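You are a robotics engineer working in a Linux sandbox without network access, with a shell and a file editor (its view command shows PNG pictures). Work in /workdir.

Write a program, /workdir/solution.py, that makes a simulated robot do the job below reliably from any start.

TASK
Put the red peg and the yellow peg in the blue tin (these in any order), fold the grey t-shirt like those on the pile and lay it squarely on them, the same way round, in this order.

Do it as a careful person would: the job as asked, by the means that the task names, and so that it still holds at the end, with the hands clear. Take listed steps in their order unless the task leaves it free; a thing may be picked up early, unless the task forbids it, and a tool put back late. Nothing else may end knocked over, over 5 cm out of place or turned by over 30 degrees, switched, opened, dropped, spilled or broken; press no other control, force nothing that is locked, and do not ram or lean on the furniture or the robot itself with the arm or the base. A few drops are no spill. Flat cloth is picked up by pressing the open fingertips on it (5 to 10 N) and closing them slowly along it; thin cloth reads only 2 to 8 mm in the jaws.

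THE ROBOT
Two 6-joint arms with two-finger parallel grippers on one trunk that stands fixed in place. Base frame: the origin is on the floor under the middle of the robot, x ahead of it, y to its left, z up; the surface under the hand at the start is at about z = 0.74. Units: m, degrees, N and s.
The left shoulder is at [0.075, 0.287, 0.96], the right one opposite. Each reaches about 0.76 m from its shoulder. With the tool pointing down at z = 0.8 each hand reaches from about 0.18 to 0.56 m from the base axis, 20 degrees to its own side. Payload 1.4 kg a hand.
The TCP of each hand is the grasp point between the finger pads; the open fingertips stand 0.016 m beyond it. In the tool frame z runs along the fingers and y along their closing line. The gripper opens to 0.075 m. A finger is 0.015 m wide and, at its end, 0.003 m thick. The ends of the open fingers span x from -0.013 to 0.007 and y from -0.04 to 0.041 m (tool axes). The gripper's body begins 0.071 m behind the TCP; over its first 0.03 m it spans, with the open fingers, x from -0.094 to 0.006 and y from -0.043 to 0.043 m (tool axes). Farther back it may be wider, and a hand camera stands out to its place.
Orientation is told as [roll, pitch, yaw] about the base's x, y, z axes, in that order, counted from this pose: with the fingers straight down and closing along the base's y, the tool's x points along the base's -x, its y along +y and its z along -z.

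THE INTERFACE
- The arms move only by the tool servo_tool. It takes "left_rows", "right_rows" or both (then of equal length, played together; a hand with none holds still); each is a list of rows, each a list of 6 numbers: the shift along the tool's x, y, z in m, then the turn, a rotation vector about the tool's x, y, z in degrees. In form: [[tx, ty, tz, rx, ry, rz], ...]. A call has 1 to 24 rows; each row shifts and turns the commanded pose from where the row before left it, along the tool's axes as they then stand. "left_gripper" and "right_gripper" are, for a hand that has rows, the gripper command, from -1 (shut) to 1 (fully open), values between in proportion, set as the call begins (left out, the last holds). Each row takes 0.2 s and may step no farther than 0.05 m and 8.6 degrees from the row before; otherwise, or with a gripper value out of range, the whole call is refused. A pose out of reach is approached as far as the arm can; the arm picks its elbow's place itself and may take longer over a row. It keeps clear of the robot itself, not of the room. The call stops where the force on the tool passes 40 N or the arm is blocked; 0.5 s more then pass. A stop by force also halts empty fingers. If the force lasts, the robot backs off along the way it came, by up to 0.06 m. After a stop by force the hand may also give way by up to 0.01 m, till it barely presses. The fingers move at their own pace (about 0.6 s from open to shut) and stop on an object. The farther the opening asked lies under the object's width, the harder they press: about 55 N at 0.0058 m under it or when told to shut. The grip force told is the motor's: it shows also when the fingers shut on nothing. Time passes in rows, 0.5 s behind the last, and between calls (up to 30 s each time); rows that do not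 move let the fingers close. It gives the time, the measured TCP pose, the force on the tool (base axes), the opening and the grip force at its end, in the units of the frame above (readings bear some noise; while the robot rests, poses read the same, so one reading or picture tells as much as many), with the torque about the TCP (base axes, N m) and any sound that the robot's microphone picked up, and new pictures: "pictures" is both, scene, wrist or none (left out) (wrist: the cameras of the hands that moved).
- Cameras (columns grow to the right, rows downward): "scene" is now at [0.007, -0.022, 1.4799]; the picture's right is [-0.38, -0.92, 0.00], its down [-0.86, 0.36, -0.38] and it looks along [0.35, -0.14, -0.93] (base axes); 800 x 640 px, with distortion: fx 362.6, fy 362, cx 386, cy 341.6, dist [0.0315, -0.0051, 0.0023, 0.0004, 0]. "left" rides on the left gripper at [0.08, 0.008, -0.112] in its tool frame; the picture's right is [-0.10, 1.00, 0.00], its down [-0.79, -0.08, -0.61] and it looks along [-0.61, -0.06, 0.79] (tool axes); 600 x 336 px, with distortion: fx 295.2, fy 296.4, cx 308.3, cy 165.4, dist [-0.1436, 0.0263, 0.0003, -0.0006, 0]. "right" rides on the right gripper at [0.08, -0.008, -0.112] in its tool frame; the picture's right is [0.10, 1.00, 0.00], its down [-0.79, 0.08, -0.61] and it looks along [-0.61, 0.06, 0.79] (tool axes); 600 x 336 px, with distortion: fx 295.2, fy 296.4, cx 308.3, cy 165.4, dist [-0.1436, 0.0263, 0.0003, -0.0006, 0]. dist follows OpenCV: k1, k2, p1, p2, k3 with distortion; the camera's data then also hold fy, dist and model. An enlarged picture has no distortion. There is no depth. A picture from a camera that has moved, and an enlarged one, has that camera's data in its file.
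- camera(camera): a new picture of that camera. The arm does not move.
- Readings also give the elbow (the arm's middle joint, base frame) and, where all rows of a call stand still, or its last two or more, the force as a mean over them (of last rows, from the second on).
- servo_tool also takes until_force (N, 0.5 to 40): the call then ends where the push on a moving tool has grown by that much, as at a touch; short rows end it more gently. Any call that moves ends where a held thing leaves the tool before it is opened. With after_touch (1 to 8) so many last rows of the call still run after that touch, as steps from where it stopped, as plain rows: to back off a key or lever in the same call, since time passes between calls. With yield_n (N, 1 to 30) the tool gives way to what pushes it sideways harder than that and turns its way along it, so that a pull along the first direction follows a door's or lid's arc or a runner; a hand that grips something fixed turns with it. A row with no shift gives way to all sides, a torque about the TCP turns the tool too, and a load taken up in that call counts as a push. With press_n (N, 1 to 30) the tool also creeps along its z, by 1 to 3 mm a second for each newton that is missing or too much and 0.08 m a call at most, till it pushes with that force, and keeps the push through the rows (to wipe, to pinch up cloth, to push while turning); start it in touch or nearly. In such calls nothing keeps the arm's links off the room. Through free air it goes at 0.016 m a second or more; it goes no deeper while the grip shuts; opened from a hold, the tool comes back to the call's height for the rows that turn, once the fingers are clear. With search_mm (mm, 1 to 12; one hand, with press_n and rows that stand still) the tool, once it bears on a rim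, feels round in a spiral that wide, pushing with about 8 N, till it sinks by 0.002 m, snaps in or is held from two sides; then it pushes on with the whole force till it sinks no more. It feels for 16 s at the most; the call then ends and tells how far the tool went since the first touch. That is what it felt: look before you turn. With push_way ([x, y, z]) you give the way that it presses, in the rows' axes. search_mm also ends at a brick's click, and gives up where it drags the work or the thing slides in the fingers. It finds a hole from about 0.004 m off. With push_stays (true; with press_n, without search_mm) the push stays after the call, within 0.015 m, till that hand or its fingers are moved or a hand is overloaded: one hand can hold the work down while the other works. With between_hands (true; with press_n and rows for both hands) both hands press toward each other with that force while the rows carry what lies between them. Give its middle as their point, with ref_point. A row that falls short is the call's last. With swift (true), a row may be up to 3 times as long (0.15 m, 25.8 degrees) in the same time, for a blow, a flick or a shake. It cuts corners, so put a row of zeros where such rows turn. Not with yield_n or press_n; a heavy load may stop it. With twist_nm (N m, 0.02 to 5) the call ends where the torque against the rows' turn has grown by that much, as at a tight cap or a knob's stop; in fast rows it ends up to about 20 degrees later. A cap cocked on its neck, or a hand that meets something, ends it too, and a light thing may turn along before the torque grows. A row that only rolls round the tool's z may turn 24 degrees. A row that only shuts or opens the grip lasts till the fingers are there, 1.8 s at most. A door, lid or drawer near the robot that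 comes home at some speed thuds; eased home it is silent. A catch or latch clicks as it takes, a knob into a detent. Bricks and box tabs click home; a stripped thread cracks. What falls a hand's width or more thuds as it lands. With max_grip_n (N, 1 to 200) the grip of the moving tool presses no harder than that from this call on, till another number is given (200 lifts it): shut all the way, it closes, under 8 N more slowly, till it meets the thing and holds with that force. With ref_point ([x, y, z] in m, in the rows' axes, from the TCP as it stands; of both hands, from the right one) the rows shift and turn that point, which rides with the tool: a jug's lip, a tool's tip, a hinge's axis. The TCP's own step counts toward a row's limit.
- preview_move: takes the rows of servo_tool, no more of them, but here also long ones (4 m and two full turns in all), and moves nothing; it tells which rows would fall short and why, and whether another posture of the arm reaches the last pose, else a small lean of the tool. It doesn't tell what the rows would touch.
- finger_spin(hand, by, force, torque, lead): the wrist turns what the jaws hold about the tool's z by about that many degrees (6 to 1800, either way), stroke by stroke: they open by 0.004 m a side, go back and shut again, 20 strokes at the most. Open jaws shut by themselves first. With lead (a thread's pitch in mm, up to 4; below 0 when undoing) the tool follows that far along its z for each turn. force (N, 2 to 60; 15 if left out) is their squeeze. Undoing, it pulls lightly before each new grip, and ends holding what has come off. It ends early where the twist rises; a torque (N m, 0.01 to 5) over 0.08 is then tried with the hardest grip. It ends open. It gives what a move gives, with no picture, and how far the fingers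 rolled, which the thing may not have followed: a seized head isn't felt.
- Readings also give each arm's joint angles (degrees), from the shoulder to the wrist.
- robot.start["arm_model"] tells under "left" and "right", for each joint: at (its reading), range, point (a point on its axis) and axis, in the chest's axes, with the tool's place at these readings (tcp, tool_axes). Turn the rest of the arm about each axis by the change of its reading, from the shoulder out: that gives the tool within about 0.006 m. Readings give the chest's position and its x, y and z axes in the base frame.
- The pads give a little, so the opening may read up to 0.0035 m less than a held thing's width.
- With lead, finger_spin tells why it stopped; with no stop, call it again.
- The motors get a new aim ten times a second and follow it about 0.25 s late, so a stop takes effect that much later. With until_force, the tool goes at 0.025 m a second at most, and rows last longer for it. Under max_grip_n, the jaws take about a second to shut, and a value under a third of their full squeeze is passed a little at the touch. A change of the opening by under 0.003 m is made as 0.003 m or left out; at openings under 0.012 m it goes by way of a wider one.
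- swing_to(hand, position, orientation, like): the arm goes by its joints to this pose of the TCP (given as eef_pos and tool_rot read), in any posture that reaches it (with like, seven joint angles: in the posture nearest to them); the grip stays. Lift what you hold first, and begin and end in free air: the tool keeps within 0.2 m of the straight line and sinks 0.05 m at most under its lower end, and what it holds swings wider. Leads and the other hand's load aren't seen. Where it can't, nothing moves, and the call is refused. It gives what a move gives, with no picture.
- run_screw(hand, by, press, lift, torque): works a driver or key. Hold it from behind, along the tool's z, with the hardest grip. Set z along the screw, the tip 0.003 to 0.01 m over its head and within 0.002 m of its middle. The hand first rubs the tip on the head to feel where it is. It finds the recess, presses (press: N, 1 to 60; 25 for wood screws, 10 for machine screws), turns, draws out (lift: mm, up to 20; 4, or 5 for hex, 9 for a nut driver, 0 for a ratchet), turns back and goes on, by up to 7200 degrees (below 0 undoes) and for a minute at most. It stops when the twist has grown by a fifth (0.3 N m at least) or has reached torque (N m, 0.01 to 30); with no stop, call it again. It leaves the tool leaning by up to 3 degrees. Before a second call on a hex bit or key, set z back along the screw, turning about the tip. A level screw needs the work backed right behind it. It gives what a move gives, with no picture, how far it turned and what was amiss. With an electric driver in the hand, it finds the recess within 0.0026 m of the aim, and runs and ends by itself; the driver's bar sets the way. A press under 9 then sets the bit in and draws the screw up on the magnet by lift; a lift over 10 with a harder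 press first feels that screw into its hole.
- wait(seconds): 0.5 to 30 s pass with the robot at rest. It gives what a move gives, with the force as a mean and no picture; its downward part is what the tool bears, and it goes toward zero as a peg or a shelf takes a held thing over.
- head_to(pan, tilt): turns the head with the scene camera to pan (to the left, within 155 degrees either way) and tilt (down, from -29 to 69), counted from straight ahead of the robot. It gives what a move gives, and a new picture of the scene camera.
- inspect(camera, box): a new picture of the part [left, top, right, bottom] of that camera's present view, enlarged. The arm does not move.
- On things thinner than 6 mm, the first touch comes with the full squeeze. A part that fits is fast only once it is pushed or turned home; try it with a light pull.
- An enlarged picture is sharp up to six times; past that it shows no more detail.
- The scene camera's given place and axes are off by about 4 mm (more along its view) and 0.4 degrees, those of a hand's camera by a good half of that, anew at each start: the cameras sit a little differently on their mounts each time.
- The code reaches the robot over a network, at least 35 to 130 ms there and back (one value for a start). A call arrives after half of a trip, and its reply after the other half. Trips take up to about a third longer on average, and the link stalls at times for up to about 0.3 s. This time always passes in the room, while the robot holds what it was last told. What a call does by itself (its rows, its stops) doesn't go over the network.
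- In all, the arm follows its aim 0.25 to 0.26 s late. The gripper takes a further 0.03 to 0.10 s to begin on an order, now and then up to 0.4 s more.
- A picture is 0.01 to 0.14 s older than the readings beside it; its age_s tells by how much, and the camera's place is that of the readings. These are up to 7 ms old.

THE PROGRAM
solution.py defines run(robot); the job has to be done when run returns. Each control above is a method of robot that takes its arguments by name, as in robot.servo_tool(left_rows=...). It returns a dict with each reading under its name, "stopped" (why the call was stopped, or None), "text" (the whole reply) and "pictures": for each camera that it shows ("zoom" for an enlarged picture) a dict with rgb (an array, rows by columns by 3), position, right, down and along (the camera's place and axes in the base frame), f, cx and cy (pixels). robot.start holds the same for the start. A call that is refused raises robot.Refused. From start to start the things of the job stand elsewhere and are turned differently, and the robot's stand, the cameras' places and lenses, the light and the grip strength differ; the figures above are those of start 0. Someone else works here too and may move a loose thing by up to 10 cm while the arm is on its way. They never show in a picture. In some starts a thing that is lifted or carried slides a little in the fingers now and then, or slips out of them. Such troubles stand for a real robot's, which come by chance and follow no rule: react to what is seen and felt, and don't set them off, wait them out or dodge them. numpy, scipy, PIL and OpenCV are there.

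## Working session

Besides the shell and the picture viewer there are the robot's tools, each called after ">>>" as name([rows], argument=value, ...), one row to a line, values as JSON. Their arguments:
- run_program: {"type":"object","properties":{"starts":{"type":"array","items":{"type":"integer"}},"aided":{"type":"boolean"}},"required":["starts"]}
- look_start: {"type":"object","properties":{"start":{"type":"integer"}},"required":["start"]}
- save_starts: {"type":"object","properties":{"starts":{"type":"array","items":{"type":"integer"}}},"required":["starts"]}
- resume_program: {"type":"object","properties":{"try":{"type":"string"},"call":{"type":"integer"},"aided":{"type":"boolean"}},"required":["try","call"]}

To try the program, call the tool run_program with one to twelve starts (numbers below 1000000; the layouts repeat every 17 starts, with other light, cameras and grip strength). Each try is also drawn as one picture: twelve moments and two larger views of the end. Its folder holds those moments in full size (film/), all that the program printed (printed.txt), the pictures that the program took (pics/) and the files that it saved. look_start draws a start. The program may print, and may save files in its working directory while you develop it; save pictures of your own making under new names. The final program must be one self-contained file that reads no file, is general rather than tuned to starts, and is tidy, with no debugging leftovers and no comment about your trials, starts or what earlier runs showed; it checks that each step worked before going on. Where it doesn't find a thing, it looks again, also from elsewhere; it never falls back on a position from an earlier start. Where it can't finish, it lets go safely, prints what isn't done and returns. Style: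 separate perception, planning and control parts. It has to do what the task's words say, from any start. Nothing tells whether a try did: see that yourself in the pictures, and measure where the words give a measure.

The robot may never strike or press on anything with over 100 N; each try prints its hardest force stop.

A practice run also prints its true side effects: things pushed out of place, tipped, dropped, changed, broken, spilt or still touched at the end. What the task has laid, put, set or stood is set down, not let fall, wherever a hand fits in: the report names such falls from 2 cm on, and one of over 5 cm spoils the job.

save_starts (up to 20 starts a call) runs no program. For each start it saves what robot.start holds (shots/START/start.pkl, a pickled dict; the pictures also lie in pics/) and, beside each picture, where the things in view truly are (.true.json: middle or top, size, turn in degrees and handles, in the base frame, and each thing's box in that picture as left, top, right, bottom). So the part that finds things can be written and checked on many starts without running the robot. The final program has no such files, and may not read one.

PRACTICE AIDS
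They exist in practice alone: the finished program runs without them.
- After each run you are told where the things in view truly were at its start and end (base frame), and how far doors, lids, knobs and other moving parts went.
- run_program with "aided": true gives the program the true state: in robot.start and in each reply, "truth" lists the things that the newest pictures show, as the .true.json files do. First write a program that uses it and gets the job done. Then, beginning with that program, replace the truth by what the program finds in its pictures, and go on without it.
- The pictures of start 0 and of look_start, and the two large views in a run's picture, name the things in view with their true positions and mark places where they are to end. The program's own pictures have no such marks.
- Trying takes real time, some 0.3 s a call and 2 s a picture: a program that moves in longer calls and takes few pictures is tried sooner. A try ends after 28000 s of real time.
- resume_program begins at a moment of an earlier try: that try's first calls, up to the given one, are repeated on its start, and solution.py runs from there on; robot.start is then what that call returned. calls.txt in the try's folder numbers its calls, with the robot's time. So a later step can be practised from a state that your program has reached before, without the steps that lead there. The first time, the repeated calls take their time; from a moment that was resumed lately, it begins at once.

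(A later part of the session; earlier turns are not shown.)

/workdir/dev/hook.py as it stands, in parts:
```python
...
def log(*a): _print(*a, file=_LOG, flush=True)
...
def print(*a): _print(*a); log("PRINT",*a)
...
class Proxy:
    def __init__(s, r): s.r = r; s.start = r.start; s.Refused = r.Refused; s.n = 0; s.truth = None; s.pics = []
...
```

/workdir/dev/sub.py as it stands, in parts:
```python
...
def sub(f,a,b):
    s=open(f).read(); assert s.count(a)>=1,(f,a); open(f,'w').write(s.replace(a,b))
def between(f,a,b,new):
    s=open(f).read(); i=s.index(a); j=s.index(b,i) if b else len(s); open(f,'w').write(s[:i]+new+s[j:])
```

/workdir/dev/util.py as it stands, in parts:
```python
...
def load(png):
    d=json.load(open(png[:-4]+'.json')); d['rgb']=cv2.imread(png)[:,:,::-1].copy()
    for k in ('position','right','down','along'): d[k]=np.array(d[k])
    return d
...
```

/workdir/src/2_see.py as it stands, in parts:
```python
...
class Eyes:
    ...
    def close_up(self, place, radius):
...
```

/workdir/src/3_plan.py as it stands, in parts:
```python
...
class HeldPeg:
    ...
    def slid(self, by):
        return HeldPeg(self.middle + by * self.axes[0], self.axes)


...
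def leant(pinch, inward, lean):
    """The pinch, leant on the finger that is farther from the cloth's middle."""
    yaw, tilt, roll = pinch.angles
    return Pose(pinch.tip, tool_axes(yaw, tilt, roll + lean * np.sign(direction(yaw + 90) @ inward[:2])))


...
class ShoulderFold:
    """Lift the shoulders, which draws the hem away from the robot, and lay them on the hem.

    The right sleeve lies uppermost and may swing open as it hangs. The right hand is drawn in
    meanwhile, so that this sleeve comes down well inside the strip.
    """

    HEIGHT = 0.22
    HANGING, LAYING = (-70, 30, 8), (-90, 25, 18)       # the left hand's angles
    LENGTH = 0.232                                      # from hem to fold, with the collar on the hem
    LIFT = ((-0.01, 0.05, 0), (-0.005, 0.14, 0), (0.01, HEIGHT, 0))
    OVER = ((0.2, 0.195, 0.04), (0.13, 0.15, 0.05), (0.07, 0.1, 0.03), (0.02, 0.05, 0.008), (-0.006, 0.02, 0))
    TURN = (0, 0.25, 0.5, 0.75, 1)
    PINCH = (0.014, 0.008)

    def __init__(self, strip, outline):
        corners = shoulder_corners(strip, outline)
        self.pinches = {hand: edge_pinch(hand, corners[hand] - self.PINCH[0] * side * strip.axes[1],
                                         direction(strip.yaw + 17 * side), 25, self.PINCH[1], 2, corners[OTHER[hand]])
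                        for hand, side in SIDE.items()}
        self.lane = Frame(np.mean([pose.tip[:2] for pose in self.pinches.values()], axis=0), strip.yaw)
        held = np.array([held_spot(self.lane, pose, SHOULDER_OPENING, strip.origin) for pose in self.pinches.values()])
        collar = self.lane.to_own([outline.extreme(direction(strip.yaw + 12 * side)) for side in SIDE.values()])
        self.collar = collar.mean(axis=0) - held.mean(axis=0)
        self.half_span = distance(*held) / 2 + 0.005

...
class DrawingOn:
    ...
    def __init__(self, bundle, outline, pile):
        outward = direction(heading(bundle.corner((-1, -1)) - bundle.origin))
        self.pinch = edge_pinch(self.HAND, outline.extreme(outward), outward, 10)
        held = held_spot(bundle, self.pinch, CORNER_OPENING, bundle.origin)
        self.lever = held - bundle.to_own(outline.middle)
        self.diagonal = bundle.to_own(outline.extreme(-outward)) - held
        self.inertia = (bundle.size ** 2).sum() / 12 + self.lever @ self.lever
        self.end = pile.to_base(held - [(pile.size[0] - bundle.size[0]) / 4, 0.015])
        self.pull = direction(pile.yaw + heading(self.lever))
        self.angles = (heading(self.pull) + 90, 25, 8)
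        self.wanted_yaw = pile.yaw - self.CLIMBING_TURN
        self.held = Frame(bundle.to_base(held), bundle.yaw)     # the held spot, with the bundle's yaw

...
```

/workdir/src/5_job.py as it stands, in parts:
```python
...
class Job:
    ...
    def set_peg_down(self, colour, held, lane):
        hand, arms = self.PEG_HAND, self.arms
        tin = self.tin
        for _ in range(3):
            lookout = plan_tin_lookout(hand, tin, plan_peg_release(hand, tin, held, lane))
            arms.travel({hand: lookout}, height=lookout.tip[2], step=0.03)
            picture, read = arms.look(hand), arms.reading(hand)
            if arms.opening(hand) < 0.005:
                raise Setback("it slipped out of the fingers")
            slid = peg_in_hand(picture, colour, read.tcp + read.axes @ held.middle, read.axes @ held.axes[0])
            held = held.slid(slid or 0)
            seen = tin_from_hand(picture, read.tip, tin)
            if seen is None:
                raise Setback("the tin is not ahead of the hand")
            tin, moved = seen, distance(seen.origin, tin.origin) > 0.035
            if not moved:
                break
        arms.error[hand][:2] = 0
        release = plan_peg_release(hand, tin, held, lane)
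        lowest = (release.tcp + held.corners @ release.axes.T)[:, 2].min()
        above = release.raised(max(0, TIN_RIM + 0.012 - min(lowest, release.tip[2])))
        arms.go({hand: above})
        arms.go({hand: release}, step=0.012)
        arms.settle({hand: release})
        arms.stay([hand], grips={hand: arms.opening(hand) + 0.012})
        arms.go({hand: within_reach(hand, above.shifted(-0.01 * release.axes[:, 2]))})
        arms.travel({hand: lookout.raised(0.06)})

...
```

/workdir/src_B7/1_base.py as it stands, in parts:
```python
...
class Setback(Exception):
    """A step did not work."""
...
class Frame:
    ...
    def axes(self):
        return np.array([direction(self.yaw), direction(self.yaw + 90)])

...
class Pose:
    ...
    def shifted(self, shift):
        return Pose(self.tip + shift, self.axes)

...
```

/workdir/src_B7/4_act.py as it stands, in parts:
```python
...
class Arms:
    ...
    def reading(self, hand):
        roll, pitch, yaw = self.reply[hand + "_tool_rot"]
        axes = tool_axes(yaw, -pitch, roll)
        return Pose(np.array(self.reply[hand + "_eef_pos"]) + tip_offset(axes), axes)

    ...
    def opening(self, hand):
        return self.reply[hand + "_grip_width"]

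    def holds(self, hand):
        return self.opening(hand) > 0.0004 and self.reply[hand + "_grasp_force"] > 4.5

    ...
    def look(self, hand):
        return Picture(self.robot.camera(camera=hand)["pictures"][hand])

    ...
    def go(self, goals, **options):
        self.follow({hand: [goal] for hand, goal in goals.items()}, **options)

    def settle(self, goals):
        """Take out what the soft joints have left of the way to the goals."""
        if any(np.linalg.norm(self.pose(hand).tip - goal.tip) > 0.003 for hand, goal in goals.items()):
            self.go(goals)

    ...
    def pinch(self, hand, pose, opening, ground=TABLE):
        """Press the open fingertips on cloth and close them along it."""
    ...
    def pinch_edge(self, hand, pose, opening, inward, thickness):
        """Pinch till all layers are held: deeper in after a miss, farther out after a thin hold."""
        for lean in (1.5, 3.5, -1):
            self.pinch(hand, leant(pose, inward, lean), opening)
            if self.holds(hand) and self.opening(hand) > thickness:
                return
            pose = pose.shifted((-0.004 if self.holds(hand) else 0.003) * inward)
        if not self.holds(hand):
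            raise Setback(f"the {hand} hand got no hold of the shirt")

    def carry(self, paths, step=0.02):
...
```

```bash
cd /workdir && ls runs | tail -15 && ls runs/050_start5 && cat runs/050_start5/printed.txt | head -30 && cat dev/hook.py && cat dev/lib.py && ls dev
```

```text
047_start2
048_start2
049_start2
050_start0
050_start12
050_start17
050_start2
050_start22
050_start24
050_start36
050_start39
050_start4
050_start5
050_start7
050_start8
calls.txt
film
film.png
log.txt
pics
printed.txt
solution.py


# ---------------------------------------------------------------- DEV HOOK
import pickle, traceback, time as _time
np.set_printoptions(precision=4, suppress=True, linewidth=220)
_LOG = open("log.txt", "w")
_print=print
def log(*a): _print(*a, file=_LOG, flush=True)
def short(v):
    if isinstance(v, Box): return f"Box({v.origin},{v.yaw:.1f},{v.size})"
    if isinstance(v, Frame): return f"Frame({v.origin},{v.yaw:.1f})"
    if isinstance(v, Outline): return f"Outline(area {v.area:.4f})"
    if isinstance(v, Pose): return f"Pose({v.tip},{np.round(v.angles)})"
    if isinstance(v, tuple): return "(" + ", ".join(map(short, v)) + ")"
    return str(v)
def traced(name):
    f = globals()[name]
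    def g(*a, **k):
        r = f(*a, **k); log(f"   > {name}: {short(r)}"); return r
    globals()[name] = g
for _n in TRACE.split(): traced(_n)
def print(*a): _print(*a); log("PRINT",*a)
_follow=Arms.follow
def follow(self,paths,*a,**k):
    try: return _follow(self,paths,*a,**k)
    finally: log("      d",*[f"{h[0]}{np.round(1000*(self.pose(h).tip-p[-1].tip))}" for h,p in paths.items()])
Arms.follow=follow
_rf=robust_fit
def robust_fit(m,g,sp,sc):
    r=_rf(m,g,sp,sc)
    if len(r)==6 and sc[0]==50: log("   > fit",np.round(r[:3]*1000),np.round(r[3:],1),len(m(r)),np.mean(np.abs(m(r))<4).round(2))
    return r
class Proxy:
    def __init__(s, r): s.r = r; s.start = r.start; s.Refused = r.Refused; s.n = 0; s.truth = None; s.pics = []
    def __getattr__(s, name):
        def call(**k):
            r = getattr(s.r, name)(**k); s.n += 1
            o = f"{s.n:3d} {r.get('clock', 0):6.1f} {name[:5]}"
            if name == "servo_tool":
                for h in SIDE:
                    if h + "_rows" in k:
                        a = tool_axes(r[h + "_tool_rot"][2], -r[h + "_tool_rot"][1], r[h + "_tool_rot"][0])
                        p = Pose(np.array(r[h + "_eef_pos"]) + tip_offset(a), a)
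                        o += f" {h[0]}{len(k[h + '_rows'])} {np.round(p.tip, 3)} {np.round(p.angles)} F{np.round(r[h + '_ft_force'])} w{r[h + '_grip_width'] * 1000:.1f} g{r[h + '_grasp_force']:.0f}"
                if "press_n" in k: o += " P"
            for c in r.get("pictures", {}): o += " pic:" + c
            log(o, r.get("stopped") or "")
            for l in r["text"].split("\n"):
                if l and not l.startswith(("left_", "right_", "clock", "chest", "head", "left joints", "right joints", "stops so", "stopped in")) and name == "servo_tool": log("      !", l[:250])
            if r.get("truth") and ("scene" in r["pictures"] or "zoom" in r["pictures"]):
                t = [(t["name"], t.get("own_corners"), t.get("neck"), t.get("top_z"), t.get("corners"), t.get("centre")) if t["name"] == "grey t-shirt" else (t["name"], t.get("centre", t.get("top")), t["yaw"], t.get("tilt")) for t in r["truth"] if t["name"] in WATCH]
                if t != s.truth and t: log("      T", *t)
                s.truth = t
            return r
        return call
def run(robot):
    robot = Proxy(robot); job = Job(robot)
    SETUP(job)
    for i, (name, *step) in enumerate(job.steps()):
        if i not in STEPS: continue
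        log(f"== {i} {name}; after call {robot.n}; tin={short(job.tin)} shirt={short(job.shirt)} bundle={short(job.bundle)} pile={short(job.pile)}")
        try:
            if not job.attempt(name,*step): print("GAVE UP",name); break
        except Exception:
            log(traceback.format_exc()); print("CRASH", traceback.format_exc()[-600:]); break
    log(f"== end; after call {robot.n}; tin={short(job.tin)} shirt={short(job.shirt)} bundle={short(job.bundle)} pile={short(job.pile)}")
    try: job.make_safe() if any(job.arms.opening(h)<0.02 for h in SIDE) else job.arms.park(); FINISH(job)
    except Exception as e: print('END',e)
import sys,re,glob; sys.path.insert(0,'/workdir/dev')
from util import *
for _f in sorted(glob.glob('/workdir/src/[1-3]_*.py')): exec(open(_f).read())
np.set_printoptions(precision=3,suppress=True,linewidth=220)
def runs(pat): return sorted(glob.glob(f'/workdir/runs/{pat}'),key=lambda r:(r.split('_start')[0],int(r.split('start')[-1].split('_')[0])))
def name(run): return run.split('start')[-1]
def events(run):
    """list of dict(step, kind 'pic'|'peek'|'found'|'truth', ...) in order"""
    files={c:sorted(glob.glob(f'{run}/pics/*_{c}.png')) for c in ('zoom','scene','left','right')}
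    for c in ('scene','left','right'): files[c]=[f for f in files[c] if '/000_' not in f]
    tips={}; k={c:0 for c in files}; step=None; out=[]; last=None
    for l in open(run+'/log.txt'):
        if l.startswith('=='): step=l.split()[1].strip(';')
        for h,v in re.findall(r' ([lr])\d+ \[([^\]]*)\]',l if 'servo' in l else ''): tips[{'l':'left','r':'right'}[h]]=np.array(v.split(),float)
        m=re.search(r'pic:(\w+)',l)
        if m and k[m[1]]<len(files[m[1]]):
            last=dict(step=step,cam=m[1],file=files[m[1]][k[m[1]]],found=[],tips=dict(tips),peek=None,truth=last and last['truth']); k[m[1]]+=1; out.append(last)
        elif l.startswith('PEEK'): last['peek']=eval(l[5:])
        elif l.startswith('   >') and last: last['found'].append(l[5:].strip())
        elif l.startswith('      T') and last: last['truth']=eval('['+l[8:].replace(') (','),(')+']')
    return out
def fr(t): return Frame(np.array(t[:2]),t[2])
def bgr(d): return cv2.cvtColor(np.ascontiguousarray(d['rgb']),cv2.COLOR_RGB2BGR)
def dots(a,p,pts,z,col,r=1):
    for q in p.project(at_height(pts,z)): cv2.circle(a,tuple(map(int,q)),r,col,-1)
def poly(a,p,pts,z,col): cv2.polylines(a,[np.int32(p.project(at_height(pts,z)))],True,col,1)
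def label(a,t): cv2.putText(a,t,(8,24),0,0.7,(0,255,255),2); return a
def show(ims,cols,w=None): cv2.imwrite('/workdir/tmp/a.png',sheet(ims,cols,w))
def outline_near(picture, places, z):
    outlines=[o for o in cloth_outlines(picture,z) if signed_distance(o.contour,places).min()<0.05]
    return min(outlines,key=lambda o:np.linalg.norm(o.middle-np.reshape(places,(-1,2)),axis=1).min(),default=None)
aside.py
cal.py
cal2.py
cal3.py
cfg.py
cfg_flip.py
cfg_plain.py
cfg_track.py
cuffs.py
dry.py
exp.py
exp_b.py
fitarm.py
fitmap.py
flips.py
foldu.py
handcases.py
handfit.py
handfit2.py
hang.py
heights.py
holds.py
hook.py
kin0.py
laid.py
laidu.py
lib.py
lifted.py
list.py
mid.py
mk.sh
mkstarts.py
necks.py
parts.py
peeks.py
pinches.py
score.py
seq.py
shirts.py
show.py
side.py
smoke.py
stages.py
starts.py
sub.py
surv.py
t1.py
t2.py
t3.py
t4.py
t5.py
t6.py
t7.py
tinfit.py
tins.py
topv.py
trail.py
trail2.py
util.py
widths.py
```

```bash
cd /workdir && sed -n 1,75p runs/050_start39/log.txt | cut -c1-260; cat dev/cfg.py
```

```text
VARIANT 2
== 0 put the red peg in the tin; after call 0; tin=None shirt=None bundle=None pile=None
  1    4.4 servo l19 [0.251 0.421 0.986] [20. 10.  0.] F[1. 1. 1.] w75.0 g0 r19 [ 0.068 -0.568  0.965] [-89.  10.  -0.] F[ 1. -1.  0.] w75.0 g0 
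      d l[1. 1. 1.] r[-2.  2.  0.]
  2    5.6 head_ pic:scene 
      T ('grey t-shirt', [[0.184, -0.362, 0.742], [0.184, 0.002, 0.743], [0.571, 0.095, 0.743], [0.571, -0.455, 0.743]], [0.668, -0.18, 0.742], 0.747, [[0.571, 0.095, 0.743], [0.184, 0.002, 0.743], [0.184, -0.362, 0.742], [0.571, -0.455, 0.743]], [0.444, -0.18
  3    0.0 inspe pic:zoom 
  4    0.0 inspe pic:zoom 
  5    0.0 inspe pic:zoom 
  6   10.6 servo l18 [0.228 0.039 0.793] [-24.  -0.  -0.] F[-0. -0.  1.] w40.0 g0 
      d l[-6. -0.  4.]
  7    0.0 camer pic:left 
  8   13.3 servo l10 [0.244 0.015 0.789] [-26.   0.  -0.] F[-1.  1.  0.] w40.0 g0 
      d l[ 1.  0. -0.]
  9    0.0 camer pic:left 
 10   14.6 servo l3 [0.241 0.013 0.764] [-26.   0.  -0.] F[1. 1. 0.] w40.0 g0 
      d l[ 1. -2. -0.]
 11   16.1 servo l4 [0.24  0.014 0.744] [-26.  -0.   0.] F[0. 0. 2.] w40.0 g0 P 
      d l[-0. -0. -4.]
 12   17.1 servo l2 [0.24  0.014 0.742] [-26.  -0.   0.] F[-0.  1.  1.] w40.0 g0 P 
 13   17.9 servo l1 [0.239 0.015 0.743] [-26.  -0.   0.] F[ 1. -0. -0.] w40.0 g0 
      d l[-0.  0. -3.]
 14   18.9 servo l1 [0.24  0.015 0.743] [-26.  -0.  -0.] F[ 1. -0. -0.] w17.0 g58 
 15   23.7 servo l20 [0.539 0.194 0.82 ] [-6. 10.  0.] F[-1.  1.  1.] w17.0 g58 
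      d l[0. 3. 4.]
 16    0.0 camer pic:left 
   > peg_in_hand: -0.006755118032280242
   > tin_from_hand: Box([0.5933 0.1741],-6.2,[0.104 0.094])
 17   25.3 servo l3 [0.602 0.187 0.809] [-8. 17.  0.] F[-3. -0. -0.] w17.0 g58 
      d l[ 4. -3.  3.]
 18   26.7 servo l4 [0.589 0.191 0.767] [-9. 14.  0.] F[-5.  1.  6.] w17.0 g58 
      d l[-10.   1.   1.]
 19   27.5 servo l1 [0.591 0.19  0.765] [-8. 14. -0.] F[-5.  2.  4.] w17.0 g58 
      d l[-7.  1. -2.]
 20   28.6 servo l1 [0.601 0.189 0.764] [-8. 16. -0.] F[0. 0. 2.] w29.0 g0 
 21   29.9 servo l3 [0.601 0.19  0.814] [-8. 17. -0.] F[-5.  1.  0.] w29.0 g0 
      d l[ 5. -0. -1.]
 22   32.7 servo l11 [0.534 0.191 0.874] [-8.  8.  0.] F[ 4. -1.  0.] w29.0 g0 
      d l[-4.  1. -2.]
 23   36.9 servo l18 [0.247 0.417 0.986] [21. 11.  0.] F[2. 1. 1.] w29.0 g0 
      d l[-3. -3.  1.]
 24    0.0 inspe pic:zoom 
 25    0.0 inspe pic:zoom 
== 1 put the yellow peg in the tin; after call 25; tin=Box([0.583  0.1846],-8.0,[0.104 0.094]) shirt=None bundle=None pile=None
 26    0.0 inspe pic:zoom 
 27    0.0 inspe pic:zoom 
 28    0.0 inspe pic:zoom 
 29   42.2 servo l18 [0.368 0.064 0.795] [-90.  14.  -1.] F[-0. -0.  1.] w39.8 g0 
      d l[-6. -2.  4.]
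 30    0.0 camer pic:left 
 31   45.0 servo l10 [0.38  0.039 0.792] [-92.  14.   0.] F[ 0. -1.  2.] w39.8 g0 
      d l[1. 2. 1.]
 32    0.0 camer pic:left 
 33   46.3 servo l3 [0.379 0.034 0.766] [-92.  15.   0.] F[0. 0. 1.] w39.8 g0 
      d l[ 2. -3. -1.]
 34   47.8 servo l4 [0.377 0.037 0.745] [-92.  14.   0.] F[-0.  0.  1.] w39.8 g0 P 
      d l[-1. -1. -6.]
 35   48.8 servo l2 [0.377 0.037 0.743] [-92.  14.   0.] F[-1.  0.  4.] w39.8 g0 P 
 36   49.6 servo l1 [0.377 0.037 0.744] [-92.  14.   0.] F[ 0. -1.  1.] w39.8 g0 
      d l[ 0. -0. -3.]
 37   50.8 servo l1 [0.377 0.037 0.744] [-92.  14.   0.] F[ 2. -1.  0.] w17.0 g58 
 38   55.5 servo l20 [0.536 0.192 0.817] [-8. 11. -0.] F[-4.  0.  0.] w17.0 g58 
      d l[1. 1. 2.]
 39    0.0 camer pic:left 
   > peg_in_hand: -0.01760906134279085
   > tin_from_hand: Box([0.5937 0.1756],-5.4,[0.104 0.094])
 40   57.3 servo l4 [0.609 0.158 0.8  ] [-3. 20. -0.] F[-3.  1. -2.] w17.0 g58 
      d l[ 2. -1. -0.]
 41   58.8 servo l4 [0.603 0.161 0.764] [-3. 19.  0.] F[ 1. -1.  2.] w17.0 g58 
      d l[-5.  2.  2.]
 42   59.6 servo l1 [0.607 0.16  0.761] [-3. 20.  0.] F[-2.  0.  2.] w17.0 g58 
      d l[-1.  1. -1.]
 43   60.7 servo l1 [0.61  0.159 0.761] [-3. 20.  0.] F[-6.  2.  0.] w29.0 g0 
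 44   61.7 servo l2 [0.604 0.16  0.802] [-3. 20.  0.] F[ 0. -0. -1.] w29.0 g0 
      d l[ 0.  1. -8.]

TRACE="find_shirt find_flat_shirt find_half_folded_shirt find_lifted_shirt find_held_fold dragged_spots fit_box find_pile find_hem find_far_fold plan_work_place tin_from_hand peg_in_hand find_overhang"
WATCH=("grey t-shirt","folded grey t-shirt")
STEPS=range(8)
V={}
ORDER=[0,12,39,8, 4,22,36,7, 5,17,2,24]
def SETUP(job): pass
def FINISH(job): job.pile and job.eyes.close_up(job.pile.origin,0.28)
def plain(v):
    if isinstance(v,dict): return {k:plain(x) for k,x in v.items()}
    if isinstance(v,Frame): return (*np.round(v.origin,4).tolist(),round(float(v.yaw),2))
    if isinstance(v,Pose): return (*np.round(v.tip,4).tolist(),*np.round(v.angles,1).tolist())
    if isinstance(v,np.ndarray): return np.round(v,4).tolist()
    if isinstance(v,(tuple,list)): return [plain(x) for x in v]
    if isinstance(v,(np.floating,float)): return round(float(v),4)
    return v
def NOTE(name,**info): log("NOTE",repr(dict(name=name,**plain(info))))
def PEEK(job,name,place,radius,info):
    job.eyes.close_up(place,radius); n=job.arms.robot.n
    log("PEEK",repr(dict(name=name,call=n,**plain(info),pose={h:plain(job.arms.pose(h)) for h in SIDE},w={h:job.arms.opening(h) for h in SIDE})))
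```

```bash
cd /workdir && cat dev/mk.sh dev/sub.py && cat > tmp/l.py <<'E'
import json,glob
for s in range(17):
    f=glob.glob(f'shots/{s}/pics/*scene*.true.json') or glob.glob(f'shots/{s}/*scene*.true.json')
    d=json.load(open(f[0]))
    d=d if isinstance(d,list) else d.get('things',d)
    print(s,[(t['name'][:6],t.get('centre',t.get('top'))[:2],t.get('yaw')) for t in d if 'peg' in t['name'] or 'tin' in t['name']])
E
python tmp/l.py
```

```text
cd /workdir
if [ "$1" = final ]; then cat src/[1-5]_*.py > solution.py; else cat src/[1-5]_*.py dev/starts.py dev/cfg.py dev/hook.py > solution.py; fi
python -m py_compile solution.py
P='src/3_plan.py'; J='src/5_job.py'; S='src/2_see.py'; A='src/4_act.py'; B='src/1_base.py'
def sub(f,a,b):
    s=open(f).read(); assert s.count(a)>=1,(f,a); open(f,'w').write(s.replace(a,b))
def between(f,a,b,new):
    s=open(f).read(); i=s.index(a); j=s.index(b,i) if b else len(s); open(f,'w').write(s[:i]+new+s[j:])
0 [('red pe', [0.343, 0.074], -112.0), ('peg ti', [0.628, 0.171], -102.0), ('yellow', [0.43, 0.079], -90.0)]
1 [('red pe', [0.329, 0.105], 145.0), ('peg ti', [0.618, 0.217], -102.0), ('yellow', [0.476, 0.113], -65.0)]
2 [('red pe', [0.373, 0.106], -114.0), ('peg ti', [0.744, 0.129], -102.0), ('yellow', [0.466, 0.129], -73.0)]
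3 [('red pe', [0.313, 0.151], -85.0), ('peg ti', [0.655, 0.287], -95.0), ('yellow', [0.406, 0.149], -92.0), ('blue t', [0.655, 0.287], -95.0)]
4 [('red pe', [0.332, 0.068], -30.0), ('peg ti', [0.622, 0.171], -95.0), ('yellow', [0.44, 0.09], -89.0), ('blue t', [0.622, 0.171], -95.0)]
5 [('red pe', [0.237, 0.036], -25.0), ('peg ti', [0.586, 0.18], -97.0), ('yellow', [0.376, 0.063], -90.0), ('blue t', [0.586, 0.18], -97.0)]
6 [('red pe', [0.344, 0.055], -80.0), ('peg ti', [0.644, 0.169], -77.0), ('yellow', [0.417, 0.078], -73.0), ('blue t', [0.644, 0.169], -77.0)]
7 [('red pe', [0.335, 0.014], -121.0), ('peg ti', [0.688, 0.079], -115.0), ('yellow', [0.402, 0.022], -86.0), ('castin', [0.734, 0.505], -90.0)]
8 [('red pe', [0.429, 0.123], -99.0), ('peg ti', [0.797, 0.155], -57.0), ('yellow', [0.501, 0.135], -89.0)]
9 [('red pe', [0.312, 0.053], -75.0), ('peg ti', [0.662, 0.122], -90.0), ('yellow', [0.45, 0.089], -84.0), ('castin', [0.734, 0.555], -90.0)]
10 [('red pe', [0.286, 0.092], 147.0), ('peg ti', [0.635, 0.219], -109.0), ('yellow', [0.377, 0.097], -95.0), ('blue t', [0.635, 0.219], -109.0)]
11 [('red pe', [0.355, 0.135], -117.0), ('peg ti', [0.729, 0.19], -74.0), ('yellow', [0.467, 0.122], -110.0), ('blue t', [0.729, 0.19], -74.0)]
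12 [('red pe', [0.316, 0.176], -164.0), ('peg ti', [0.668, 0.206], -114.0), ('yellow', [0.539, 0.223], -51.0)]
13 [('red pe', [0.319, 0.139], -24.0), ('peg ti', [0.698, 0.186], -85.0), ('yellow', [0.423, 0.103], -78.0)]
14 [('red pe', [0.333, 0.051], -91.0), ('peg ti', [0.627, 0.185], -80.0), ('yellow', [0.411, 0.062], -59.0), ('blue t', [0.627, 0.185], -80.0)]
15 [('red pe', [0.365, 0.068], -105.0), ('peg ti', [0.695, 0.151], -92.0), ('yellow', [0.456, 0.092], -76.0)]
16 [('red pe', [0.305, 0.068], -100.0), ('peg ti', [0.618, 0.17], -74.0), ('yellow', [0.429, 0.077], -94.0), ('blue t', [0.618, 0.17], -74.0)]
```

```bash
cd /workdir && cp -r src src_B8 && cat > tmp/e.py <<'E'
exec(open('dev/sub.py').read())
between(P,"    HEIGHT = 0.22\n","    def __init__(self, strip, outline):",'''    HEIGHT = 0.22
    LENGTH = 0.232                                      # from hem to fold, with the collar on the hem
    FROM_SIDE, FROM_END = 0.025, 0.012                  # how far inside its corner a shoulder is pinched
    HANGING, LAYING = (-70, 30, 8), (-90, 25, 18)       # the left hand's angles
    TURN = (0, 0, 0.2, 0.7, 1)                          # the share of the turn between them, on the way over
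    LIFT = ((-0.01, 0.05, 0), (-0.005, 0.14, 0), (0.01, HEIGHT, 0))
    OVER = ((0.2, 0.195, 0.03), (0.13, 0.15, 0.038), (0.07, 0.1, 0.023), (0.02, 0.05, 0.006), (-0.006, 0.02, 0))

''')
sub(P,"self.PINCH[0] * side","self.FROM_SIDE * side")
sub(P,"25, self.PINCH[1], 2,","25, self.FROM_END, 2,")
sub(P,"held - [(pile.size[0] - bundle.size[0]) / 4, 0.015])","held - [0.012 + (pile.size[0] - bundle.size[0]) / 4, 0.015])")
sub(A,'''        for lean in (1.5, 3.5, -1):
            self.pinch(hand, leant(pose, inward, lean), opening)
            if self.holds(hand) and self.opening(hand) > thickness:
                return
            pose = pose.shifted((-0.004 if self.holds(hand) else 0.003) * inward)
        if not self.holds(hand):
            raise Setback(f"the {hand} hand got no hold of the shirt")
''','''        for lean, share in ((1.5, 1), (3.5, 0.7), (-1, 0)):
            self.pinch(hand, leant(pose, inward, lean), opening)
            if self.holds(hand) and self.opening(hand) > share * thickness:
                return
            pose = pose.shifted((-0.004 if self.holds(hand) else 0.003) * inward)
        raise Setback(f"the {hand} hand got no hold of the shirt")
''')
sub(J,"        arms.go({hand: above})\n","        arms.go({hand: above})\n        PEGPEEK(self, 'above', held, tin, release)\n")
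sub(J,"        arms.settle({hand: release})\n","        arms.settle({hand: release})\n        PEGPEEK(self, 'release', held, tin, release)\n")
sub(J,"            held = held.slid(slid or 0)\n","            PEGPEEK(self, 'taken', held, tin, lookout, False)\n            held = held.slid(slid or 0)\n")
E
python tmp/e.py
cat > dev/cfg_peg.py <<'E'

TRACE="tin_from_hand peg_in_hand"
WATCH=("red peg","yellow peg","peg tin")
STEPS=range(2)
V={}
def SETUP(job): pass
def FINISH(job): job.eyes.close_up(job.tin.origin,0.12)
def plain(v):
    if isinstance(v,dict): return {k:plain(x) for k,x in v.items()}
    if isinstance(v,Frame): return (*np.round(v.origin,4).tolist(),round(float(v.yaw),2))
    if isinstance(v,Pose): return (*np.round(v.tip,4).tolist(),*np.round(v.angles,1).tolist())
    if isinstance(v,np.ndarray): return np.round(v,4).tolist()
    if isinstance(v,(tuple,list)): return [plain(x) for x in v]
    if isinstance(v,(np.floating,float)): return round(float(v),4)
    return v
def NOTE(name,**info): log("NOTE",repr(dict(name=name,**plain(info))))
def PEGPEEK(job,name,held,tin,goal,shoot=True):
    r=job.arms.robot
    if shoot: job.arms.look("left")
    read=job.arms.reading("left")
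    log("PEG",repr(dict(name=name,**plain(dict(read=read,goal=goal,tin=tin,mid=read.tcp+read.axes@held.middle,along=read.axes@held.axes[0],gmid=goal.tcp+goal.axes@held.middle,held=held.middle,haxes=held.axes)),truth=[t for t in r.last.get("truth",[]) if t["name"] in WATCH])))
E
sed -i 's/r = getattr(s.r, name)(\*\*k); s.n += 1/r = getattr(s.r, name)(**k); s.n += 1; s.last = r/' dev/hook.py
echo 'def PEGPEEK(*a): pass' >> dev/cfg_plain.py
cp dev/cfg_peg.py dev/cfg.py; sh dev/mk.sh; python dev/smoke.py 7 | tail -5; cat dev/smoke.py
```

```text
smoke ok servo_tool
# runs solution.py against a stub robot whose first call ends the test
import runpy,pickle,sys,os,tempfile
S=sys.argv[1] if len(sys.argv)>1 else '0'
start=pickle.load(open(f'/workdir/shots/{S}/start.pkl','rb'))
os.chdir(tempfile.mkdtemp())
class Done(BaseException): pass
class R:
    class Refused(Exception): pass
    def __init__(s): s.start=start
    def __getattr__(s,n):
        def f(**k): raise Done(n)
        return f
try: runpy.run_path('/workdir/solution.py')['run'](R())
except Done as e: print('smoke ok',e)
```

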